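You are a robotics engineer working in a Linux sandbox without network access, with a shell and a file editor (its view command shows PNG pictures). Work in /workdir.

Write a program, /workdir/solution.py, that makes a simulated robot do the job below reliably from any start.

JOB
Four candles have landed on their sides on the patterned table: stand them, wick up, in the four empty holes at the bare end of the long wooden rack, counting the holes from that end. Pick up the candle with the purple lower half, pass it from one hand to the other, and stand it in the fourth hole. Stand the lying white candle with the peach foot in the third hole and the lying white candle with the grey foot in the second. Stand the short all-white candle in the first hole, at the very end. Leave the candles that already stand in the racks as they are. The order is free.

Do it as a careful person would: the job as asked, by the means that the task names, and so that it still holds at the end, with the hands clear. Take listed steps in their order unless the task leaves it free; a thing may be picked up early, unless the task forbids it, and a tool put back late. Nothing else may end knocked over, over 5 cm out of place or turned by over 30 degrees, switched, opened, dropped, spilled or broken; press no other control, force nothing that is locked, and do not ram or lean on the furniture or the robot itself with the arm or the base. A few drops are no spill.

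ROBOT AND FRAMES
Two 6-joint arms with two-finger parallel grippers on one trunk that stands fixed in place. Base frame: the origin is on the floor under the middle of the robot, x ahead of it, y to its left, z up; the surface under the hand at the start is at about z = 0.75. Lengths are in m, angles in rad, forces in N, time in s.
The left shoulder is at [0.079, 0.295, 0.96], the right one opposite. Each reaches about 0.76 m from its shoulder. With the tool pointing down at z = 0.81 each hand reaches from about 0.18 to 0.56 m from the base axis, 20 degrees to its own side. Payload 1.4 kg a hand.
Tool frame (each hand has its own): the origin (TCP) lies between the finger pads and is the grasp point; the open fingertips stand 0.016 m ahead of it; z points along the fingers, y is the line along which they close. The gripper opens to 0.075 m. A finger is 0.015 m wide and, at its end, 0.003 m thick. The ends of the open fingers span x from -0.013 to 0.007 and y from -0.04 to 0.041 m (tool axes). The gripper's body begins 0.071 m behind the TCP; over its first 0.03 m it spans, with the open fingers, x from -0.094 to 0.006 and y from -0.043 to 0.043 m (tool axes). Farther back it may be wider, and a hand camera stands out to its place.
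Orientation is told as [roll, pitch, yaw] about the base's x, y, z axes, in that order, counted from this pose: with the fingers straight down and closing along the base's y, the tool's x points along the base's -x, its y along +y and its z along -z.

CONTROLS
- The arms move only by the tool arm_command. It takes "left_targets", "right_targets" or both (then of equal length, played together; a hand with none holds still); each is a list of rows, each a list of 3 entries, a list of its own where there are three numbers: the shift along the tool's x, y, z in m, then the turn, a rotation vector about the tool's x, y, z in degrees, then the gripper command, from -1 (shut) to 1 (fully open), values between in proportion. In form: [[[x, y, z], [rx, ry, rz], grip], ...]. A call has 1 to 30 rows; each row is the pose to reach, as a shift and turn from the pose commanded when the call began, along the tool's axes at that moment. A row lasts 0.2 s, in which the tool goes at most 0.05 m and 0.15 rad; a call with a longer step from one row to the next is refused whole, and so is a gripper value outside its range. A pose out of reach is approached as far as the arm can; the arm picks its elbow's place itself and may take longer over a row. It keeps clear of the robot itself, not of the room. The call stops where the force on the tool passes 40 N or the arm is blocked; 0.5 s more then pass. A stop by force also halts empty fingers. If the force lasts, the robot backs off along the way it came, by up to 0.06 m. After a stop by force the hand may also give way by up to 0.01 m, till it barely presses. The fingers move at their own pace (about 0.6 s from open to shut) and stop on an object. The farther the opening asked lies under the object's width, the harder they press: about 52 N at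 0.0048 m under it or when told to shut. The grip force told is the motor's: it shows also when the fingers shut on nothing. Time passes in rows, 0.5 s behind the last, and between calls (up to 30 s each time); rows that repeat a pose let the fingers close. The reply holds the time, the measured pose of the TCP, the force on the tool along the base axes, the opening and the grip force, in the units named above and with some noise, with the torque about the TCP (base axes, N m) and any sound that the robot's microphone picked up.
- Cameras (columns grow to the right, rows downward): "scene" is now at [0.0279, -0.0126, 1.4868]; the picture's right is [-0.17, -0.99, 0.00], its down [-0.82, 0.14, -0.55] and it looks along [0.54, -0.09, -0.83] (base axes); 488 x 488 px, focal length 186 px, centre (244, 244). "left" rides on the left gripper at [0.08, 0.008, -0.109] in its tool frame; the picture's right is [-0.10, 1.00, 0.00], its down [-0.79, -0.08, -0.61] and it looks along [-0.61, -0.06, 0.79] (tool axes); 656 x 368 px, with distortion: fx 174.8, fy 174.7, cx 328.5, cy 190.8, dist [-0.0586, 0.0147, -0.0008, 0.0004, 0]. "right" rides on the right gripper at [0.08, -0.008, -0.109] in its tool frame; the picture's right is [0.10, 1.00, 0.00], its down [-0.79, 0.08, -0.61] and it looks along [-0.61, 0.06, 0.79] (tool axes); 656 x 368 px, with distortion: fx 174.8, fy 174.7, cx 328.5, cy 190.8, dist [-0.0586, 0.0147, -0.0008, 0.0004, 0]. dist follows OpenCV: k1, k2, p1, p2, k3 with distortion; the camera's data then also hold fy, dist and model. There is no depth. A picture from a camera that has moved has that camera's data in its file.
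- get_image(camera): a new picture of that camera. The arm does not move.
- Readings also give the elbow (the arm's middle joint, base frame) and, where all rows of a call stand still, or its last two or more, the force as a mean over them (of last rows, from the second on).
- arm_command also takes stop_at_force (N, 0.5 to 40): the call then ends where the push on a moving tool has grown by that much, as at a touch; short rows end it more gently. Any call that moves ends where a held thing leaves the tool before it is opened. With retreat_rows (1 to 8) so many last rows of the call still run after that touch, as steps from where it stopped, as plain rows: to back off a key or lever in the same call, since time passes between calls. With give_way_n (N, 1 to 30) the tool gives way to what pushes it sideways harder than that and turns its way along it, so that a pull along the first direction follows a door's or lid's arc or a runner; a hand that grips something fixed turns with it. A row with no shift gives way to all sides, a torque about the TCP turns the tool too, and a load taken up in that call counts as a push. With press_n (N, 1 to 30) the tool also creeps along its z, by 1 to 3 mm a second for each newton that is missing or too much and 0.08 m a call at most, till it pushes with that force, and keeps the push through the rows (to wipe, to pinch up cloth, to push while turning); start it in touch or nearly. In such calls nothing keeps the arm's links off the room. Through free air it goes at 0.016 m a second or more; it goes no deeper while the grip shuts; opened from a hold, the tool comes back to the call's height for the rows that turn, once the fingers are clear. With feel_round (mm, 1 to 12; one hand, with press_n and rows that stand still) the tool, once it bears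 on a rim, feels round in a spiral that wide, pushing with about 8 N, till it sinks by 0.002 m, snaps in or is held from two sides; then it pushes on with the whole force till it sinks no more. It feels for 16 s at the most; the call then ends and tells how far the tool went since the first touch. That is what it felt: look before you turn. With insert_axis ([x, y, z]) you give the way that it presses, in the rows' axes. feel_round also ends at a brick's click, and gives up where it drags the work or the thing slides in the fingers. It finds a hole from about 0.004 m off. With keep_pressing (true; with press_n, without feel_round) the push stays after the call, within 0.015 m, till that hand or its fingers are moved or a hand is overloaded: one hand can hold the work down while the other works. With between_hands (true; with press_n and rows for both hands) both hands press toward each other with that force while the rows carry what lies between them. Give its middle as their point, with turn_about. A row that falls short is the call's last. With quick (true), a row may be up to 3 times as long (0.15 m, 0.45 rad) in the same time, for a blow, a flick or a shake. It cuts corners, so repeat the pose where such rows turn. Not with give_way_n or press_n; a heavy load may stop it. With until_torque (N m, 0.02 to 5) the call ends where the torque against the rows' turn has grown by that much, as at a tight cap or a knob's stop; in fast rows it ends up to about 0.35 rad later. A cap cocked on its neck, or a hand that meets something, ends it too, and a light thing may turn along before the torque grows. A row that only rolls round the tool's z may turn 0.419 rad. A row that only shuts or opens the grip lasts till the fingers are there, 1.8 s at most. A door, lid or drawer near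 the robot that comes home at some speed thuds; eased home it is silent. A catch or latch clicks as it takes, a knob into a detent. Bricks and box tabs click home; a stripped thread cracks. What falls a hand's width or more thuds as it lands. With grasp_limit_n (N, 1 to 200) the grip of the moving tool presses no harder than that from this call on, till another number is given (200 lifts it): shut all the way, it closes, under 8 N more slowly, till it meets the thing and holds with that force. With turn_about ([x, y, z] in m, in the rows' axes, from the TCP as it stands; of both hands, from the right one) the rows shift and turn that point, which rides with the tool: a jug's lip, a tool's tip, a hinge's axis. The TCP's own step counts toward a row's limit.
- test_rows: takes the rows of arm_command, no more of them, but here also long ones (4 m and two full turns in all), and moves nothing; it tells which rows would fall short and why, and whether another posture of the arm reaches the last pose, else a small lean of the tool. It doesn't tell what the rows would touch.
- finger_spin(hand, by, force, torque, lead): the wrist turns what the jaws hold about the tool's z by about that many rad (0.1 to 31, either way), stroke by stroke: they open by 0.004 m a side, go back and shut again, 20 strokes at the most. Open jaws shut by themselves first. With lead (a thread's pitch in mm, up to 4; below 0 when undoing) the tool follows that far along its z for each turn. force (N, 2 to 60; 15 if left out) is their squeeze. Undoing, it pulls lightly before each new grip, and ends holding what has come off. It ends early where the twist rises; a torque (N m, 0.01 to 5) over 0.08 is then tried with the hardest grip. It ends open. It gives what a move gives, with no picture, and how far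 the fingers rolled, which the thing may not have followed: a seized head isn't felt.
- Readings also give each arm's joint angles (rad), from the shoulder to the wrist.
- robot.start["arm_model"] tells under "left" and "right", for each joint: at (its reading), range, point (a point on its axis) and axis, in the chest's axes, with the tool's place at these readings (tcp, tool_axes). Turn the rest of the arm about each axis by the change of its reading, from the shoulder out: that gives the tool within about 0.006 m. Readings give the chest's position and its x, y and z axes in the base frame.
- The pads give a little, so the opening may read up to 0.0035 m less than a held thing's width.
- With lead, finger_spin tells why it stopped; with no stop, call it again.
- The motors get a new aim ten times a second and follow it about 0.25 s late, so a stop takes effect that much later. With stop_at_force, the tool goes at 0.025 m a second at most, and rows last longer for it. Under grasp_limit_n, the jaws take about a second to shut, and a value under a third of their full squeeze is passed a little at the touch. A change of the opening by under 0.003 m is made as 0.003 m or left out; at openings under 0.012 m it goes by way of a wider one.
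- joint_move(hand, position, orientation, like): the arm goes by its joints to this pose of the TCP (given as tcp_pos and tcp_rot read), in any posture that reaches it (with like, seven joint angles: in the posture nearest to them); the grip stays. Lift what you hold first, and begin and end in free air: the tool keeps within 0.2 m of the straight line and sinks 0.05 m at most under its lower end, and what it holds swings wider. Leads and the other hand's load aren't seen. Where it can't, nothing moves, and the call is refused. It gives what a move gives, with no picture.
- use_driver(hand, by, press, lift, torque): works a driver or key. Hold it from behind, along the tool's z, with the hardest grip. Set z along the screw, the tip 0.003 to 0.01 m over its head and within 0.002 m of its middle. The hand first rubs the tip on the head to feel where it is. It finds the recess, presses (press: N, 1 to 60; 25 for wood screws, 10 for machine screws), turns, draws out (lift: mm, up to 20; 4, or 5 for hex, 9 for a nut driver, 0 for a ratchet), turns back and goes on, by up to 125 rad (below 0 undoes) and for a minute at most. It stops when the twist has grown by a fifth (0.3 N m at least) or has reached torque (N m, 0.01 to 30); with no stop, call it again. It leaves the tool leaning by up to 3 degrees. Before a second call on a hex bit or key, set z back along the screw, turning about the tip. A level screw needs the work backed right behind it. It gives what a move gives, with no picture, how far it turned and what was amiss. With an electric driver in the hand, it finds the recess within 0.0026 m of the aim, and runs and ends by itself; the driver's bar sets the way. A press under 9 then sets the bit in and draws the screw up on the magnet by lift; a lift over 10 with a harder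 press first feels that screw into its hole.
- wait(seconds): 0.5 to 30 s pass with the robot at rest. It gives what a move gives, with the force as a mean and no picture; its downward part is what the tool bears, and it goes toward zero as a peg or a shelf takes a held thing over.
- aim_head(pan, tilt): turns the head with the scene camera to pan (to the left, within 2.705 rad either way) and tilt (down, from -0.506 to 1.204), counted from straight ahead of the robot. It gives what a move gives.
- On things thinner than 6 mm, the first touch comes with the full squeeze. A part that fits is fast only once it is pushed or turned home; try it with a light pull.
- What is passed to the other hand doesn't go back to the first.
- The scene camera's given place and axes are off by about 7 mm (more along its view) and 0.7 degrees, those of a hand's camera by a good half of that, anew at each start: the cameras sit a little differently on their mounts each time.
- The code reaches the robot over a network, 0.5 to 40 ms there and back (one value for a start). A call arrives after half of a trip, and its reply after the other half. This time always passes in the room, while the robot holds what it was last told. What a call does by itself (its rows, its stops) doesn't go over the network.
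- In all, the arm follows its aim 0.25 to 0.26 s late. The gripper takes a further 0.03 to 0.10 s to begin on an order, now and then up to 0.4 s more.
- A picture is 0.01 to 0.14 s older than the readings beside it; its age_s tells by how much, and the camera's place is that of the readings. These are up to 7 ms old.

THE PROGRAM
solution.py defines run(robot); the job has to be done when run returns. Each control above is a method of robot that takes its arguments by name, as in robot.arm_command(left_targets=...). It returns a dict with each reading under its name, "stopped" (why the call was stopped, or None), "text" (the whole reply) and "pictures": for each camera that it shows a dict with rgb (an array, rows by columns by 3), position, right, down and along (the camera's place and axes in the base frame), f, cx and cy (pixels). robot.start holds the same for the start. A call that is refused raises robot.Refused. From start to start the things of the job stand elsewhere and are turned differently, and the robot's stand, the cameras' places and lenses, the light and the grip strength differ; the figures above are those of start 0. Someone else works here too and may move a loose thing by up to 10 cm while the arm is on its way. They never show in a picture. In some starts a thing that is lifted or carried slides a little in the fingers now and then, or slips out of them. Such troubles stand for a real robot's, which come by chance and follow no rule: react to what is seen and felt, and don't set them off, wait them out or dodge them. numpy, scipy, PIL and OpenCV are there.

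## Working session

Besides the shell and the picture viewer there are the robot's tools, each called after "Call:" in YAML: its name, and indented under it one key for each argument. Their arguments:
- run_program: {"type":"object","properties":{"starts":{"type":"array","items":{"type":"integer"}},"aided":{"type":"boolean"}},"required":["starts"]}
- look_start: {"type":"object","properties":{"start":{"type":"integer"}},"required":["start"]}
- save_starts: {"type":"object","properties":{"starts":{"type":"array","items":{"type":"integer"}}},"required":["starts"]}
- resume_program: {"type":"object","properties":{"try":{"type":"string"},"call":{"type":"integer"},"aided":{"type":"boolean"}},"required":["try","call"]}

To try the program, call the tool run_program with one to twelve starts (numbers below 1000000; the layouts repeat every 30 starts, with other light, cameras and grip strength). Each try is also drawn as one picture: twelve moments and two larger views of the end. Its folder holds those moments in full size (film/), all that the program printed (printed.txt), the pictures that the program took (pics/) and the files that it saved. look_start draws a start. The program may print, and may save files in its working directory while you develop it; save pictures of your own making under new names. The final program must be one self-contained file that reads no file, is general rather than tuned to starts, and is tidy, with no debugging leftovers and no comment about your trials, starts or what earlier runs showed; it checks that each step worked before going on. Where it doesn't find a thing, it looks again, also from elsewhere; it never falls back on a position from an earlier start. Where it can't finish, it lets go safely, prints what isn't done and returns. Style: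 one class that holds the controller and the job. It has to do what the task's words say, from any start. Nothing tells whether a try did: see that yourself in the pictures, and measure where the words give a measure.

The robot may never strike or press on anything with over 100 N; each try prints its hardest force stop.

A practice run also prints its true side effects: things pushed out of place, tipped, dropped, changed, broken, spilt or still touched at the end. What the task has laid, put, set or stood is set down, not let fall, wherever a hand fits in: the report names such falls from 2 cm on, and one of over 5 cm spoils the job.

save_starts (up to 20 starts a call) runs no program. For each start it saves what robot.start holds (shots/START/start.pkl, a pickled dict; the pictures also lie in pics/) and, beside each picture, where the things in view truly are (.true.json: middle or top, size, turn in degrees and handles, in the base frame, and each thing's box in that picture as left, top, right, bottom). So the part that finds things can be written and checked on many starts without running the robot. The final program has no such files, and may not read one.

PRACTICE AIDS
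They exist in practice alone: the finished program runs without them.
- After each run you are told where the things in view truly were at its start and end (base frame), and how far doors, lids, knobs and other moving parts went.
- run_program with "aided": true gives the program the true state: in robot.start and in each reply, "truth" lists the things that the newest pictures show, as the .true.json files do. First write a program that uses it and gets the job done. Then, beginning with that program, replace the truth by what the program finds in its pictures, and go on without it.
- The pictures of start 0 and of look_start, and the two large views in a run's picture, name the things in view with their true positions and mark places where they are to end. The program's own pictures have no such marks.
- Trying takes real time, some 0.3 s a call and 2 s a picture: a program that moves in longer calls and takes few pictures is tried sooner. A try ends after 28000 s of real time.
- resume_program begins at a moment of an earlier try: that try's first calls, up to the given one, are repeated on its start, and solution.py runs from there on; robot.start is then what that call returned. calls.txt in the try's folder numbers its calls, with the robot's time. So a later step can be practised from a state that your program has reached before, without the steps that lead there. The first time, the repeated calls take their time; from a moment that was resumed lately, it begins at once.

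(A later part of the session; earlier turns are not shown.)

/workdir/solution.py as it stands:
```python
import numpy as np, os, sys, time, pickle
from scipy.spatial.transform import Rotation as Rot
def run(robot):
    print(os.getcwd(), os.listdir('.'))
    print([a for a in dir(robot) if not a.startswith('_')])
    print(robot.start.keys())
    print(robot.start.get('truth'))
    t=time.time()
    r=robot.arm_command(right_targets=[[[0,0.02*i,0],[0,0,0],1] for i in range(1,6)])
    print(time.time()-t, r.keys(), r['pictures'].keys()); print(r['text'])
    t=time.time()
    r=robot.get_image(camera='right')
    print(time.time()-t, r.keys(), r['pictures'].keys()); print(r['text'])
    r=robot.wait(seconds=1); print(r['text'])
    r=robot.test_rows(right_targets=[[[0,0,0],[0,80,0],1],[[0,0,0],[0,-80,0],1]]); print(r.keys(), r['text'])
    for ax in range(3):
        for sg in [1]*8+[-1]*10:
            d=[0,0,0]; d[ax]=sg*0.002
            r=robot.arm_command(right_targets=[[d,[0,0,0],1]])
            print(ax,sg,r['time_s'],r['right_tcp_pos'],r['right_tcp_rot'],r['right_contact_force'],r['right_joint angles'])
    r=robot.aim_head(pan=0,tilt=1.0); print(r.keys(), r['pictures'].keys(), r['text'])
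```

View /workdir/runs/002_start0/film.png

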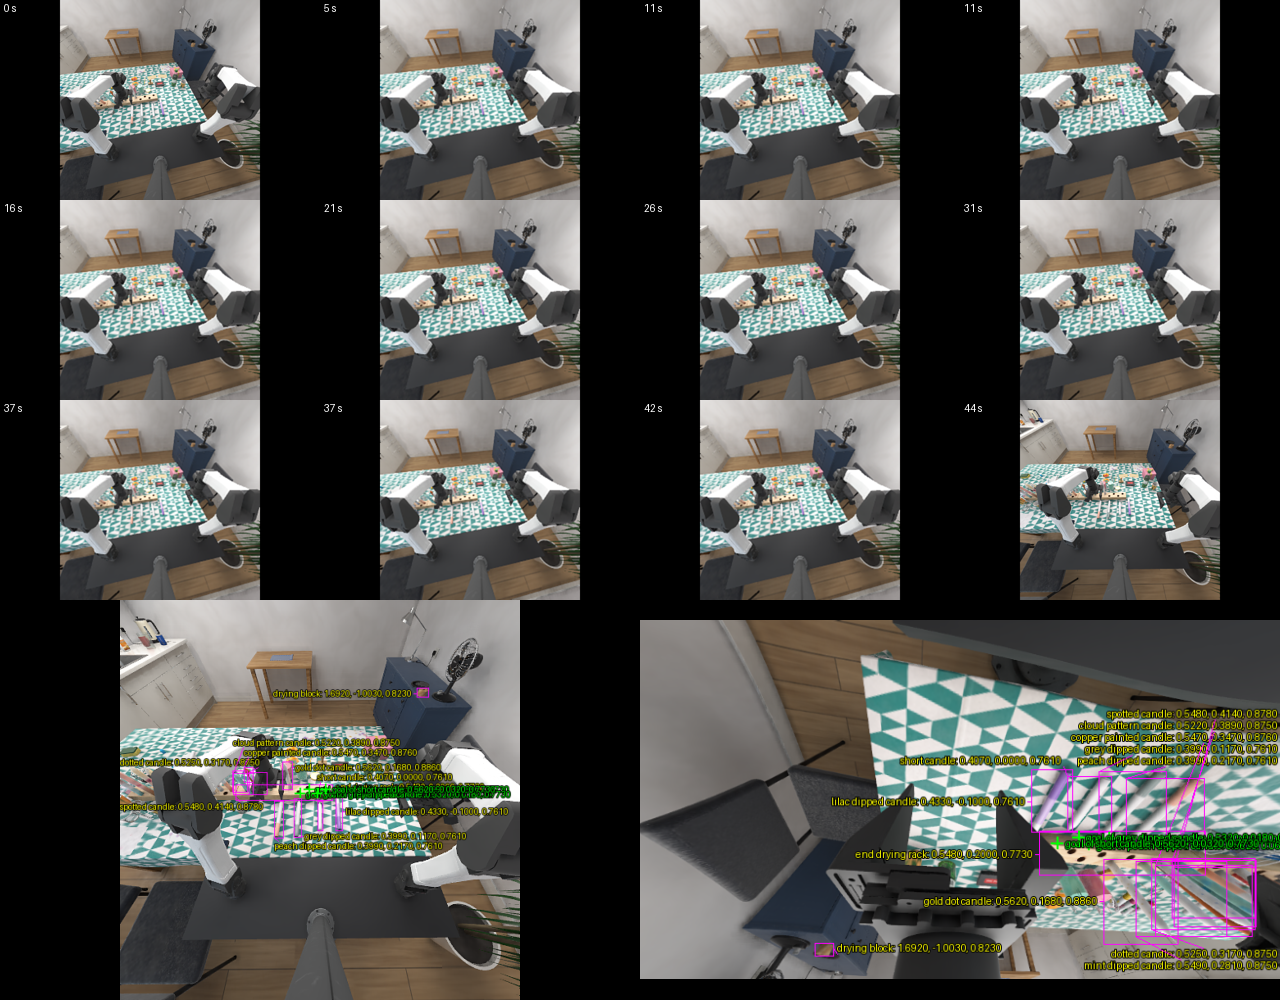

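```bash
cd /workdir; cat > dev/kin.py <<'E'
import numpy as np, pickle
from scipy.spatial.transform import Rotation as Rot
def rot(v):
    return Rot.from_rotvec(v).as_matrix()
class Arm:
    def __init__(s, m, chest):
        k=[0,1,3,4,5,6]
        s.at=np.array(m['at'])[k]; s.rng=np.array(m['range'])[k]
        s.pt=np.array(m['point'])[k]+chest; s.ax=np.array(m['axis'])[k]
        s.ax/=np.linalg.norm(s.ax,axis=1)[:,None]
        s.tcp=np.array(m['tcp'])+chest; s.R=Rot.from_matrix(np.array(m['tool_axes']).T).as_matrix()
    def fk(s,q):
        R=np.eye(3); t=np.zeros(3); P=[];A=[]
        Rs=rot(s.ax*(q-s.at)[:,None])
        for i in range(6):
            P.append(R@s.pt[i]+t); A.append(R@s.ax[i])
            t=R@(s.pt[i]-Rs[i]@s.pt[i])+t; R=R@Rs[i]
        return R@s.tcp+t,R@s.R,np.array(P),np.array(A)
    def ik(s,p,R,q=None,margin=0.03):
        q=s.at.copy() if q is None else q.copy()
        for it in range(100):
            p0,R0,P,A=s.fk(q)
            e=np.r_[p-p0,0.2*Rot.from_matrix(R@R0.T).as_rotvec()]
            if np.linalg.norm(e)<1e-4: return q
            J=np.vstack([np.cross(A,p0-P).T,0.2*A.T])
            dq=np.linalg.solve(J.T@J+1e-4*np.eye(6),J.T@e)
            dq*=min(1,0.3/np.abs(dq).max())
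            q=np.clip(q+dq,s.rng[:,0]+margin,s.rng[:,1]-margin)
        return None
D=np.diag([-1.,1,-1])
def tool(yaw,pitch):
    # pitch: 0 = down, positive = fingers pointing forward
    return rot([0,0,yaw])@rot([0,-pitch,0])@D
if __name__=='__main__':
    d=pickle.load(open('shots/0/start.pkl','rb'))
    arms={h:Arm(d['arm_model'][h],np.array([0,0,.96])) for h in ['left','right']}
    np.set_printoptions(precision=2,suppress=True)
    for x in [0.33,0.37,0.40,0.42,0.46,0.5]:
        for y in [0.05,0,-0.05,-0.1,-0.2,-0.3]:
            best=None;q=None
            for a in range(-40,61,2):
                q2=arms['right'].ik(np.array([x,y,0.766]),tool(0,-np.radians(a)),q)
                if q2 is not None and q2[2]>0.35: best=(a,q2); q=q2
            print(x,y,best)
    for x in [0.482,0.562]:
        for y in [-0.13,0,0.12]:
          for yaw in [0,20,40,60]:
            print(x,y,yaw,[arms['right'].ik(np.array([x,y,0.87]),tool(np.radians(yaw),np.radians(90-a))) for a in (10,20,30)])
E
python3 dev/kin.py
```

```text
0.33 0.05 (20, array([0.76, 1.35, 0.62, 1.43, 1.33, 0.73]))
0.33 0 (28, array([0.66, 1.31, 0.77, 1.46, 1.28, 0.6 ]))
0.33 -0.05 (34, array([0.56, 1.28, 0.9 , 1.48, 1.27, 0.48]))
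0.33 -0.1 (38, array([0.46, 1.25, 1.03, 1.48, 1.3 , 0.37]))
0.33 -0.2 (44, array([0.24, 1.23, 1.16, 1.5 , 1.41, 0.17]))
0.33 -0.3 (44, array([ 0.  ,  1.19,  1.25,  1.47,  1.57, -0.  ]))
0.37 0.05 (12, array([0.73, 1.43, 0.4 , 1.47, 1.43, 0.72]))
0.37 0 (20, array([0.63, 1.36, 0.6 , 1.47, 1.37, 0.6 ]))
0.37 -0.05 (26, array([0.53, 1.31, 0.75, 1.48, 1.35, 0.49]))
0.37 -0.1 (30, array([0.43, 1.27, 0.88, 1.47, 1.36, 0.38]))
0.37 -0.2 (36, array([0.22, 1.24, 1.02, 1.5 , 1.44, 0.18]))
0.37 -0.3 (36, array([0.  , 1.2 , 1.12, 1.46, 1.57, 0.  ]))
0.4 0.05 (4, array([0.72, 1.39, 0.44, 1.36, 1.52, 0.72]))
0.4 0 (14, array([0.62, 1.42, 0.43, 1.49, 1.43, 0.6 ]))
0.4 -0.05 (20, array([0.52, 1.35, 0.62, 1.48, 1.4 , 0.49]))
0.4 -0.1 (24, array([0.42, 1.3 , 0.77, 1.46, 1.4 , 0.39]))
0.4 -0.2 (30, array([0.21, 1.26, 0.9 , 1.49, 1.46, 0.19]))
0.4 -0.3 (32, array([0.  , 1.26, 0.94, 1.5 , 1.57, 0.  ]))
0.42 0.05 (-2, array([0.72, 1.33, 0.54, 1.24, 1.59, 0.72]))
0.42 0 (8, array([0.61, 1.36, 0.51, 1.38, 1.49, 0.61]))
0.42 -0.05 (16, array([0.51, 1.39, 0.51, 1.49, 1.44, 0.49]))
0.42 -0.1 (20, array([0.41, 1.32, 0.68, 1.46, 1.43, 0.39]))
0.42 -0.2 (26, array([0.21, 1.28, 0.82, 1.49, 1.48, 0.19]))
0.42 -0.3 (28, array([0.  , 1.27, 0.86, 1.5 , 1.57, 0.  ]))
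0.46 0.05 (-10, array([0.7 , 1.4 , 0.38, 1.22, 1.68, 0.69]))
0.46 0 (-2, array([0.6 , 1.34, 0.52, 1.25, 1.59, 0.6 ]))
0.46 -0.05 (6, array([0.5 , 1.38, 0.47, 1.38, 1.52, 0.49]))
0.46 -0.1 (12, array([0.4 , 1.4 , 0.47, 1.47, 1.49, 0.39]))
0.46 -0.2 (18, array([0.2 , 1.34, 0.64, 1.48, 1.51, 0.19]))
0.46 -0.3 (20, array([0.  , 1.32, 0.68, 1.49, 1.57, 0.  ]))
0.5 0.05 (-20, array([0.69, 1.35, 0.49, 1.02, 1.79, 0.66]))
0.5 0 (-12, array([0.59, 1.31, 0.57, 1.09, 1.69, 0.58]))
0.5 -0.05 (-4, array([0.49, 1.35, 0.5 , 1.23, 1.6 , 0.49]))
0.5 -0.1 (2, array([0.39, 1.38, 0.45, 1.34, 1.56, 0.39]))
0.5 -0.2 (8, array([0.19, 1.32, 0.6 , 1.36, 1.54, 0.19]))
0.5 -0.3 (12, array([0.  , 1.42, 0.43, 1.5 , 1.57, 0.  ]))
0.482 -0.13 0 [array([ 0.57,  0.51,  2.49, -1.22,  2.13,  0.11]), array([ 0.54,  0.38,  2.4 , -0.81,  2.08,  0.2 ]), array([ 0.52,  0.33,  2.27, -0.44,  2.01,  0.28])]
0.482 -0.13 20 [array([ 0.4 ,  0.49,  2.56, -1.3 ,  1.62,  0.01]), array([ 0.4 ,  0.35,  2.47, -0.91,  1.62,  0.02]), array([ 0.4 ,  0.29,  2.34, -0.54,  1.61,  0.02])]
0.482 -0.13 40 [array([ 0.23,  0.5 ,  2.51, -1.25,  1.11, -0.09]), array([ 0.25,  0.37,  2.43, -0.84,  1.15, -0.16]), array([ 0.27,  0.32,  2.29, -0.47,  1.2 , -0.22])]
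0.482 -0.13 60 [array([ 0.1 ,  0.54,  2.35, -1.03,  0.65, -0.24]), array([ 0.13,  0.43,  2.26, -0.58,  0.73, -0.42]), array([ 0.18,  0.39,  2.13, -0.22,  0.85, -0.54])]
0.482 0 0 [array([ 0.85,  0.67,  2.1 , -0.94,  2.4 ,  0.19]), array([ 0.82,  0.59,  2.  , -0.53,  2.33,  0.35]), array([ 0.79,  0.56,  1.86, -0.17,  2.23,  0.46])]
0.482 0 20 [array([ 0.73,  0.62,  2.25, -1.11,  1.95,  0.07]), array([ 0.72,  0.53,  2.16, -0.74,  1.91,  0.13]), array([ 0.7 ,  0.49,  2.02, -0.39,  1.87,  0.18])]
0.482 0 40 [array([ 0.58,  0.6 ,  2.28, -1.14,  1.46, -0.02]), array([ 0.59,  0.51,  2.19, -0.78,  1.47, -0.04]), array([ 0.59,  0.48,  2.05, -0.43,  1.48, -0.05])]
0.482 0 60 [array([ 0.45,  0.64,  2.19, -1.05,  0.98, -0.12]), array([ 0.47,  0.55,  2.1 , -0.67,  1.03, -0.22]), array([ 0.49,  0.52,  1.96, -0.31,  1.1 , -0.3 ])]
0.482 0.12 0 [array([ 1.01,  0.91,  1.57, -0.59,  2.55,  0.27]), array([ 0.98,  0.87,  1.44, -0.16,  2.47,  0.47]), array([0.95, 0.89, 1.25, 0.21, 2.35, 0.61])]
0.482 0.12 20 [array([ 0.93,  0.82,  1.81, -0.85,  2.14,  0.11]), array([ 0.91,  0.76,  1.7 , -0.49,  2.09,  0.21]), array([ 0.89,  0.77,  1.53, -0.13,  2.03,  0.29])]
0.482 0.12 40 [array([ 0.81,  0.78,  1.91, -0.94,  1.68,  0.02]), array([ 0.81,  0.72,  1.8 , -0.6 ,  1.68,  0.04]), array([ 0.8 ,  0.72,  1.64, -0.26,  1.66,  0.05])]
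0.482 0.12 60 [array([ 0.69,  0.79,  1.87, -0.91,  1.22, -0.06]), array([ 0.7 ,  0.74,  1.77, -0.56,  1.25, -0.12]), array([ 0.72,  0.73,  1.6 , -0.22,  1.29, -0.17])]
0.562 -0.13 0 [array([ 0.46,  0.65,  2.18, -1.06,  2.02,  0.09]), array([ 0.44,  0.56,  2.08, -0.69,  1.98,  0.16]), array([ 0.42,  0.54,  1.94, -0.34,  1.93,  0.22])]
0.562 -0.13 20 [array([ 0.32,  0.63,  2.23, -1.11,  1.54, -0.01]), array([ 0.32,  0.54,  2.14, -0.76,  1.54, -0.01]), array([ 0.32,  0.51,  1.99, -0.41,  1.55, -0.01])]
0.562 -0.13 40 [array([ 0.18,  0.65,  2.16, -1.04,  1.06, -0.1 ]), array([ 0.2 ,  0.57,  2.07, -0.67,  1.1 , -0.18]), array([ 0.22,  0.54,  1.92, -0.32,  1.16, -0.25])]
0.562 -0.13 60 [array([ 0.08,  0.72,  1.97, -0.82,  0.63, -0.25]), array([ 0.11,  0.65,  1.87, -0.4 ,  0.71, -0.44]), array([ 0.14,  0.63,  1.73, -0.04,  0.82, -0.56])]
0.562 0 0 [array([ 0.71,  0.81,  1.81, -0.82,  2.27,  0.15]), array([ 0.69,  0.76,  1.7 , -0.45,  2.22,  0.28]), array([ 0.67,  0.76,  1.54, -0.09,  2.14,  0.38])]
0.562 0 20 [array([ 0.61,  0.76,  1.95, -0.95,  1.82,  0.05]), array([ 0.6 ,  0.7 ,  1.84, -0.61,  1.8 ,  0.09]), array([ 0.59,  0.69,  1.68, -0.27,  1.78,  0.12])]
0.562 0 40 [array([ 0.48,  0.75,  1.95, -0.96,  1.36, -0.04]), array([ 0.49,  0.69,  1.85, -0.62,  1.37, -0.07]), array([ 0.5 ,  0.69,  1.69, -0.27,  1.4 , -0.1 ])]
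0.562 0 60 [array([ 0.37,  0.8 ,  1.83, -0.84,  0.91, -0.14]), array([ 0.39,  0.75,  1.72, -0.47,  0.96, -0.26]), array([ 0.42,  0.75,  1.56, -0.11,  1.03, -0.35])]
0.562 0.12 0 [array([ 0.88,  1.08,  1.24, -0.48,  2.43,  0.21]), array([ 0.86,  1.07,  1.08, -0.07,  2.36,  0.38]), array([0.84, 1.14, 0.79, 0.35, 2.27, 0.5 ])]
0.562 0.12 20 [array([ 0.8 ,  0.97,  1.5 , -0.7 ,  2.02,  0.08]), array([ 0.79,  0.94,  1.37, -0.35,  1.98,  0.16]), array([0.77, 0.98, 1.15, 0.01, 1.94, 0.22])]
0.562 0.12 40 [array([ 0.7 ,  0.93,  1.58, -0.76,  1.57, -0.  ]), array([ 0.7 ,  0.9 ,  1.45, -0.43,  1.57, -0.  ]), array([ 0.7 ,  0.93,  1.24, -0.08,  1.57, -0.  ])]
0.562 0.12 60 [array([ 0.59,  0.97,  1.5 , -0.7 ,  1.12, -0.08]), array([ 0.6 ,  0.94,  1.36, -0.35,  1.16, -0.16]), array([ 0.62,  0.98,  1.15,  0.01,  1.2 , -0.22])]
```

```bash
cd /workdir; cat > dev/base.py <<'E'
import numpy as np, pickle, time
from scipy.spatial.transform import Rotation as Rot
np.set_printoptions(precision=4,suppress=True,linewidth=200)
def rot(v): return Rot.from_rotvec(v).as_matrix()
D=np.diag([-1.,1,-1])
def tool(yaw,pitch): return rot([0,0,np.radians(yaw)])@rot([0,-np.radians(pitch),0])@D
class B:
    def __init__(s,robot):
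        s.robot=robot; s.r=robot.start; s.grip={h:(1 if s.r[h+'_grip_width']>0.05 else -1) for h in ['left','right']}; s.log=[]
    def pose(s,h):
        return np.array(s.r[h+'_tcp_pos']), Rot.from_euler('xyz',s.r[h+'_tcp_rot']).as_matrix()@D
    def move(s,h,p=None,R=None,grip=None,step=0.035,hold=0,**kw):
        p0,R0=s.pose(h)
        p=p0 if p is None else np.array(p); R=R0 if R is None else R
        if grip is not None: s.grip[h]=grip
        d=R0.T@(p-p0); w=Rot.from_matrix(R0.T@R).as_rotvec()
        n=int(max(1,np.ceil(np.linalg.norm(d)/step),np.ceil(np.linalg.norm(w)/0.12)))
        rows=[[(d*i/n).tolist(),np.degrees(w*i/n).tolist(),s.grip[h]] for i in range(1,n+1)]
        rows+=rows[-1:]*hold
        s.r=s.robot.arm_command(**{h+'_targets':rows},**kw)
        s.show(h,p,R)
    def show(s,h,p,R):
        p1,R1=s.pose(h)
        print(s.r['time_s'],h,p1,'err',(p1-p)*1000,np.degrees(Rot.from_matrix(R1@R.T).as_rotvec()).round(1),'F',s.r[h+'_contact_force'],'w',s.r[h+'_grip_width'],s.r[h+'_finger_force'],s.r['stopped'],{k:v for k,v in s.r.items() if k not in s.robot.start and 'allow' not in k})
    def pic(s,c,tag=''):
        r=s.robot.get_image(camera=c)
        s.log.append(dict(cam=c,tag=tag,pic=r['pictures'][c],truth=r.get('truth'),r={k:v for k,v in s.r.items() if k!='pictures'}))
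        s.truth={t['name']:t for t in r.get('truth') or []}
        return r['pictures'][c]
    def save(s): pickle.dump(s.log,open('log.pkl','wb'))
E
cat dev/base.py > solution.py; cat >> solution.py <<'E'
def run(robot):
    s=B(robot); T={t['name']:t for t in robot.start['truth']}
    s.move('left',[0.25,0.45,1.0],tool(0,0))
    s.move('right',[0.25,-0.45,1.0],tool(0,0))
    s.r=robot.aim_head(pan=0,tilt=1.0); s.pic('scene','survey')
    c=np.array(T['short candle']['centre']); foot=c-[0.0865,0,0]
    a=20; L=0.09
    g=foot+[L,0,0.006]
    R=tool(0,-a)
    s.move('right',g+[0,0,0.15],tool(0,0)); s.pic('right','high')
    s.move('right',g+[0,0,0.05],tool(0,-a+5)); s.pic('right','pre')
    s.move('right',g+[0,0,0.02],R,grip=0.5); s.pic('right','pre2')
    s.move('right',g+[0,0,-0.02],R,stop_at_force=6); s.pic('right','touch')
    p,_=s.pose('right')
    s.move('right',p+[0,0,0.004],R)
    s.move('right',grip=-1,hold=3); s.pic('right','shut')
    s.move('right',g+[0,0,0.05],tool(0,-10)); s.pic('right','lift'); print(s.truth.get('short candle'))
    s.move('right',g+[0.03,-0.03,0.2],tool(20,60)); s.pic('right','up'); print(s.truth.get('short candle'))
    h=np.array(T['last free rack hole']['top']); h[2]=0.797
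    s.move('right',h+[0,0,L+0.04],tool(20,90-a)); s.pic('right','hover'); print(s.truth.get('short candle'))
    s.move('left',h+[-0.1,0.12,0.12],tool(-60,10)); s.pic('left','obs'); s.pic('scene')
    s.move('right',h+[0,0,L+0.02],tool(20,90-a)); s.pic('right','hover'); print(s.truth.get('short candle'))
    s.move('left',h+[-0.07,0.10,0.05],tool(-45,10)); s.pic('left','obs'); s.pic('scene')
    s.move('left',h+[-0.07,0.10,0.05],tool(0,0),grip=-1); s.pic('left','obs')
    s.save()
E
```

```text
(no output)
```

Call:
run_program:
  starts: [4]
  aided: true

```text
start 4: the program ran to its end; ended at 28 s after 31 calls; force stops 0; side effects: none; picture: runs/003_start4/film.png
truly, at the start (base frame, m): lilac dipped candle middle [0.383, -0.15, 0.761], turned 90.0 degrees; third free rack hole top [0.482, 0.068, 0.773], turned 90.0 degrees; drying block middle [1.587, -1.065, 0.823], turned 86.0 degrees; peach dipped candle middle [0.349, 0.167, 0.761], turned 90.0 degrees; fourth free rack hole top [0.512, 0.018, 0.773], turned 90.0 degrees; grey dipped candle middle [0.349, 0.067, 0.761], turned 90.0 degrees; fifth free rack hole top [0.482, -0.032, 0.773], turned 90.0 degrees; short candle middle [0.357, -0.05, 0.761], turned 90.0 degrees; last free rack hole top [0.512, -0.082, 0.773], turned 90.0 degrees; gold dot candle middle [0.512, 0.118, 0.886], turned -150.0 degrees; mint dipped candle middle [0.499, 0.231, 0.875], turned 161.0 degrees; dotted candle middle [0.475, 0.267, 0.875], turned 159.0 degrees; end drying rack middle [0.498, 0.15, 0.773], turned 90.0 degrees; copper painted candle middle [0.497, 0.297, 0.876], turned 160.0 degrees; cloud pattern candle middle [0.472, 0.339, 0.875], turned 157.0 degrees; spotted candle middle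 [0.498, 0.364, 0.878], turned 159.0 degrees
truly, at the end (base frame, m): lilac dipped candle middle [0.383, -0.15, 0.761], turned 90.0 degrees; third free rack hole top [0.482, 0.068, 0.773], turned 90.0 degrees; drying block middle [1.587, -1.065, 0.823], turned 86.0 degrees; peach dipped candle middle [0.349, 0.167, 0.761], turned 90.0 degrees; fourth free rack hole top [0.512, 0.018, 0.773], turned 90.0 degrees; grey dipped candle middle [0.349, 0.067, 0.761], turned 90.0 degrees; fifth free rack hole top [0.482, -0.032, 0.773], turned 90.0 degrees; short candle middle [0.355, -0.056, 0.761], turned 89.0 degrees; last free rack hole top [0.512, -0.082, 0.773], turned 90.0 degrees; gold dot candle middle [0.512, 0.118, 0.886], turned -150.0 degrees; end drying rack middle [0.498, 0.15, 0.773], turned 90.0 degrees; mint jar lid middle [0.635, -0.025, 0.756], turned 90.0 degrees; mint lacquer jar middle [0.64, 0.06, 0.817], turned 90.0 degrees; mint dipped candle middle [0.499, 0.231, 0.875], turned 161.0 degrees; pink lacquer jar middle [0.64, 0.15, 0.817], turned 90.0 degrees; ink pad lid middle [0.716, -0.19, 0.764], turned 90.0 degrees
.1] [-0.5  0.  -0.3] F [-4.7, 3.0, -4.1] w 0.075 0.1 None {}
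9.3 right [ 0.3614 -0.0452  0.9234] err [0.9 4.8 6.4] [ 1.3 -0.1  0.3] F [-2.7, -2.3, -0.4] w 0.075 0.1 None {}
10.6 right [ 0.3613 -0.0538  0.8187] err [ 0.8 -3.8  1.7] [-0.7 -0.6  0. ] F [-7.7, -3.8, 1.3] w 0.075 0.1 None {}
11.4 right [ 0.3594 -0.0494  0.7853] err [-1.1  0.6 -1.7] [-0.2  0.3 -0.1] F [-8.1, -4.1, 0.9] w 0.056 0.0 None {}
12.9 right [ 0.3586 -0.0493  0.7855] err [-1.9  0.7 38.5] [-0.2  0.7  0.2] F [2.3, 1.3, 1.5] w 0.056 0.1 stopped in row 2 (right hand): the force on the tool changed by as much as was asked; the commanded pose now lies on the row's line, as far along as the tool got {'stopped in row 2 (right hand)': "the force on the tool changed by as much as was asked; the commanded pose now lies on the row's line, as far along as the tool got"}
13.7 right [ 0.359  -0.0494  0.785 ] err [ 0.4 -0.1 -4.5] [0.2 0.3 0.1] F [9.7, 6.4, -2.0] w 0.056 0.3 None {}
15.7 right [ 0.3545 -0.0504  0.7912] err [-4.5 -1.   6.2] [ 0.   1.2 -0.3] F [3.4, 2.2, 0.8] w 0.0 42.7 None {'left_mean force': [0.18, -0.19, -0.09], 'right_mean force': [3.88, 2.54, 0.56]}
16.6 right [ 0.3635 -0.0512  0.8086] err [ 3.  -1.2 -8.4] [ 0.1 -1.   0.3] F [7.0, 4.5, -1.7] w 0.0 43.1 None {}
{'name': 'short candle', 'centre': [0.355, -0.056, 0.761], 'size': [0.022, 0.022, 0.173], 'yaw': 89.0, 'tilt': 90, 'foot_top_z': [0.748, 0.774]}
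19.4 right [ 0.3904 -0.0773  0.9696] err [-0.1  2.7  2.6] [ 0.   0.1 -0.6] F [4.4, 3.0, 2.4] w 0.0 43.2 None {}
{'name': 'short candle', 'centre': [0.355, -0.056, 0.761], 'size': [0.022, 0.022, 0.173], 'yaw': 89.0, 'tilt': 90, 'foot_top_z': [0.748, 0.774]}
20.8 right [ 0.5076 -0.0832  0.929 ] err [-4.4 -1.2  2. ] [-0.  -0.3  0.1] F [-5.0, -2.2, 1.2] w 0.0 43.3 None {}
{'name': 'short candle', 'centre': [0.355, -0.056, 0.761], 'size': [0.022, 0.022, 0.173], 'yaw': 89.0, 'tilt': 90, 'foot_top_z': [0.748, 0.774]}
23.9 left [0.413  0.0422 0.9203] err [1.  4.2 3.3] [-0.1 -0.8  0.7] F [-9.5, 7.3, -3.4] w 0.075 0.0 None {}
24.7 right [ 0.5129 -0.0814  0.9084] err [0.9 0.6 1.4] [ 0.  -0.2  0.1] F [-4.2, -0.9, 1.4] w 0.0 43.2 None {}
{'name': 'short candle', 'centre': [0.355, -0.056, 0.761], 'size': [0.022, 0.022, 0.173], 'yaw': 89.0, 'tilt': 90, 'foot_top_z': [0.748, 0.774]}
25.9 left [0.4321 0.0201 0.8507] err [-9.9  2.1  3.7] [ 0.9  2.4 -1.6] F [-9.3, 8.0, -0.6] w 0.0749 0.1 None {}
27.9 left [0.4485 0.0105 0.8441] err [ 6.5 -7.5 -2.9] [-1.4 -1.7  0.5] F [-8.9, 6.1, -0.9] w 0.0 37.5 None {}
```

```bash
cd /workdir; cat > dev/mont.py <<'E'
import sys,glob,cv2,numpy as np
run=sys.argv[1]; sel=sys.argv[2] if len(sys.argv)>2 else ':'; cols=int(sys.argv[3]) if len(sys.argv)>3 else 3; sc=float(sys.argv[4]) if len(sys.argv)>4 else 1
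d=sorted(glob.glob(f'runs/{run}*'))[0]
fs=[f for f in sorted(glob.glob(d+'/pics/*.png')) if '/000_' not in f]
if ':' in sel: fs=eval(f'fs[{sel}]')
else: fs=[f for n in sel.split(',') for f in fs if int(f.split('/')[-1].split('_')[0])==int(n)]
ims=[]
for f in fs:
    im=cv2.imread(f)
    if im.shape[1]==488: im=cv2.resize(im[130:314,80:408],(656,368),interpolation=cv2.INTER_CUBIC)
    im=cv2.resize(im,None,fx=sc,fy=sc,interpolation=cv2.INTER_CUBIC if sc>1 else cv2.INTER_AREA)
    cv2.putText(im,f.split('/')[-1][:-4],(3,im.shape[0]-6),0,0.5,(0,255,255),1); ims.append(im)
while len(ims)%cols: ims.append(ims[0]*0)
cv2.imwrite('v/a.png',np.vstack([np.hstack(ims[i:i+cols]) for i in range(0,len(ims),cols)]))
E
python3 dev/mont.py 003
```

```text
(no output)
```

View /workdir/v/a.png

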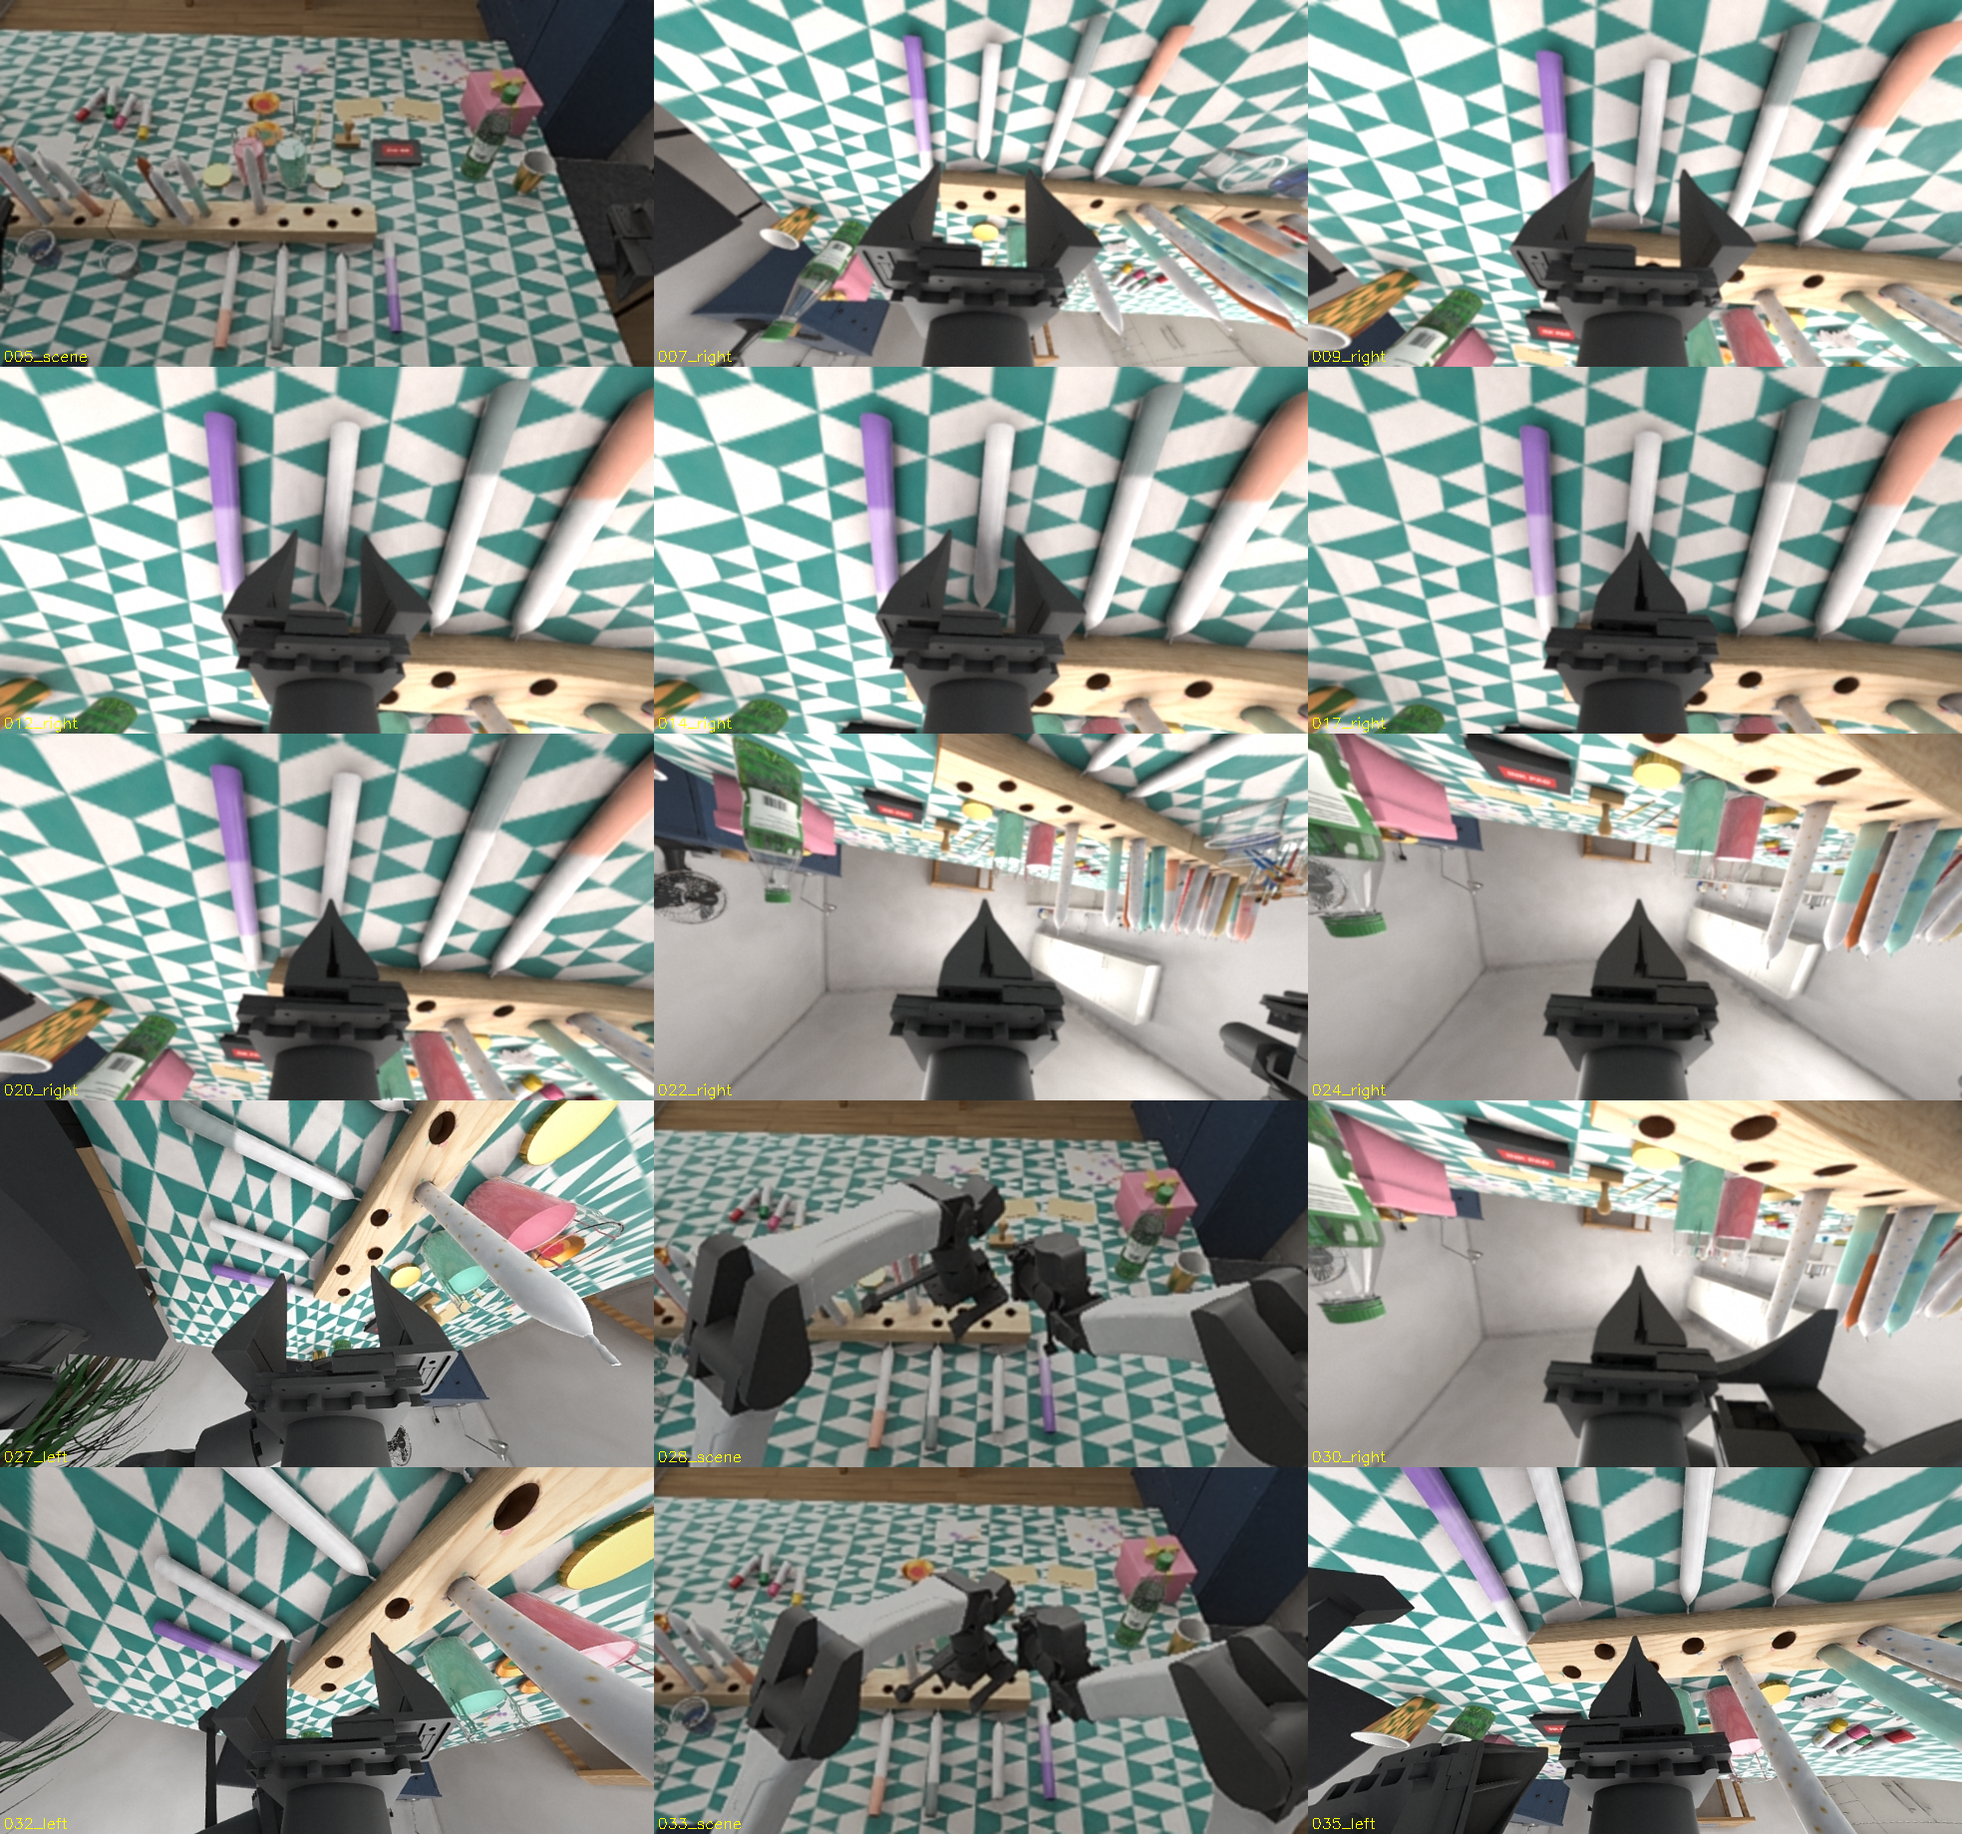

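```bash
cd /workdir; cat > dev/vis0.py <<'E'
import numpy as np, cv2, pickle, time, itertools
from scipy.spatial.transform import Rotation as Rot
from scipy import ndimage
np.set_printoptions(precision=4,suppress=True,linewidth=200)
TABLE_Z=0.75
def rot(v): return Rot.from_rotvec(v).as_matrix()
def rotvec(R): return Rot.from_matrix(R).as_rotvec()
def sample(img,uv):
    uv=np.asarray(uv,np.float32); shp=uv.shape[:-1]; n=int(np.prod(shp))
    flat=np.zeros((-(-n//1024)*1024,2),np.float32); flat[:n]=uv.reshape(-1,2)
    out=cv2.remap(img,flat.reshape(-1,1024,2),None,cv2.INTER_LINEAR,borderMode=cv2.BORDER_CONSTANT)
    return out.reshape((-1,)+img.shape[2:])[:n].reshape(shp+img.shape[2:])
class View:
    def __init__(s,pic):
        s.rgb=pic['rgb'].astype(np.float32)
        s.p=np.array(pic['position'],float)
        s.R=Rot.from_matrix(np.array([pic['right'],pic['down'],pic['along']]).T).as_matrix()
        s.f=np.array([pic['f'],pic.get('fy',pic['f'])]); s.c=np.array([pic['cx'],pic['cy']])-0.5
        s.dist=np.array(pic.get('dist',np.zeros(5)),float)
        r,g,b=np.moveaxis(cv2.GaussianBlur(s.rgb,(0,0),0.6),2,0)
        s.teal=((g+b)/2-r)/((g+b)/2+r+10)
    def project(s,P):
        q=(P-s.p)@s.R; z=np.maximum(q[...,2],1e-3); x=np.clip(q[...,0]/z,-5,5); y=np.clip(q[...,1]/z,-5,5)
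        k1,k2,p1,p2,k3=s.dist; r2=x*x+y*y; k=1+r2*(k1+r2*(k2+r2*k3))
        return np.stack([x*k+2*p1*x*y+p2*(r2+2*x*x),y*k+p1*(r2+2*y*y)+2*p2*x*y],-1)*s.f+s.c
    def local_rays(s,uv):
        xy=cv2.undistortPointsIter(((np.asarray(uv,float)-s.c)/s.f).reshape(-1,1,2),np.eye(3),s.dist,None,None,(3,30,1e-9))[:,0]
        d=np.c_[xy,np.ones(len(xy))]; return d/np.linalg.norm(d,axis=1)[:,None]
    def on_plane(s,uv,z):
        d=s.local_rays(uv)@s.R.T; return s.p+d*((z-s.p[2])/d[:,2:])
def grid(z,cell=0.002,x=(0.1,1.1),y=(-0.7,0.7)):
    X,Y=np.meshgrid(np.arange(x[1],x[0],-cell),np.arange(y[1],y[0],-cell),indexing='ij')
    return np.stack([X,Y,X*0+z],-1)
if __name__=='__main__':
    log=pickle.load(open('runs/003_start4/log.pkl','rb'))
    G=grid(0.75,x=(0.1,0.9),y=(-0.6,0.6))
    ims=[]
    for i in [0,1,3,10,12,14]:
        v=View(log[i]['pic']); ims.append(sample(v.rgb,v.project(G))[...,::-1])
    cv2.imwrite('v/a.png',np.vstack([np.hstack(ims[:3]),np.hstack(ims[3:])]))
E
python3 dev/vis0.py
```

```text
[ WARN:0@0.307] global loadsave.cpp:1063 imwrite_ Unsupported depth image for selected encoder is fallbacked to CV_8U.
```

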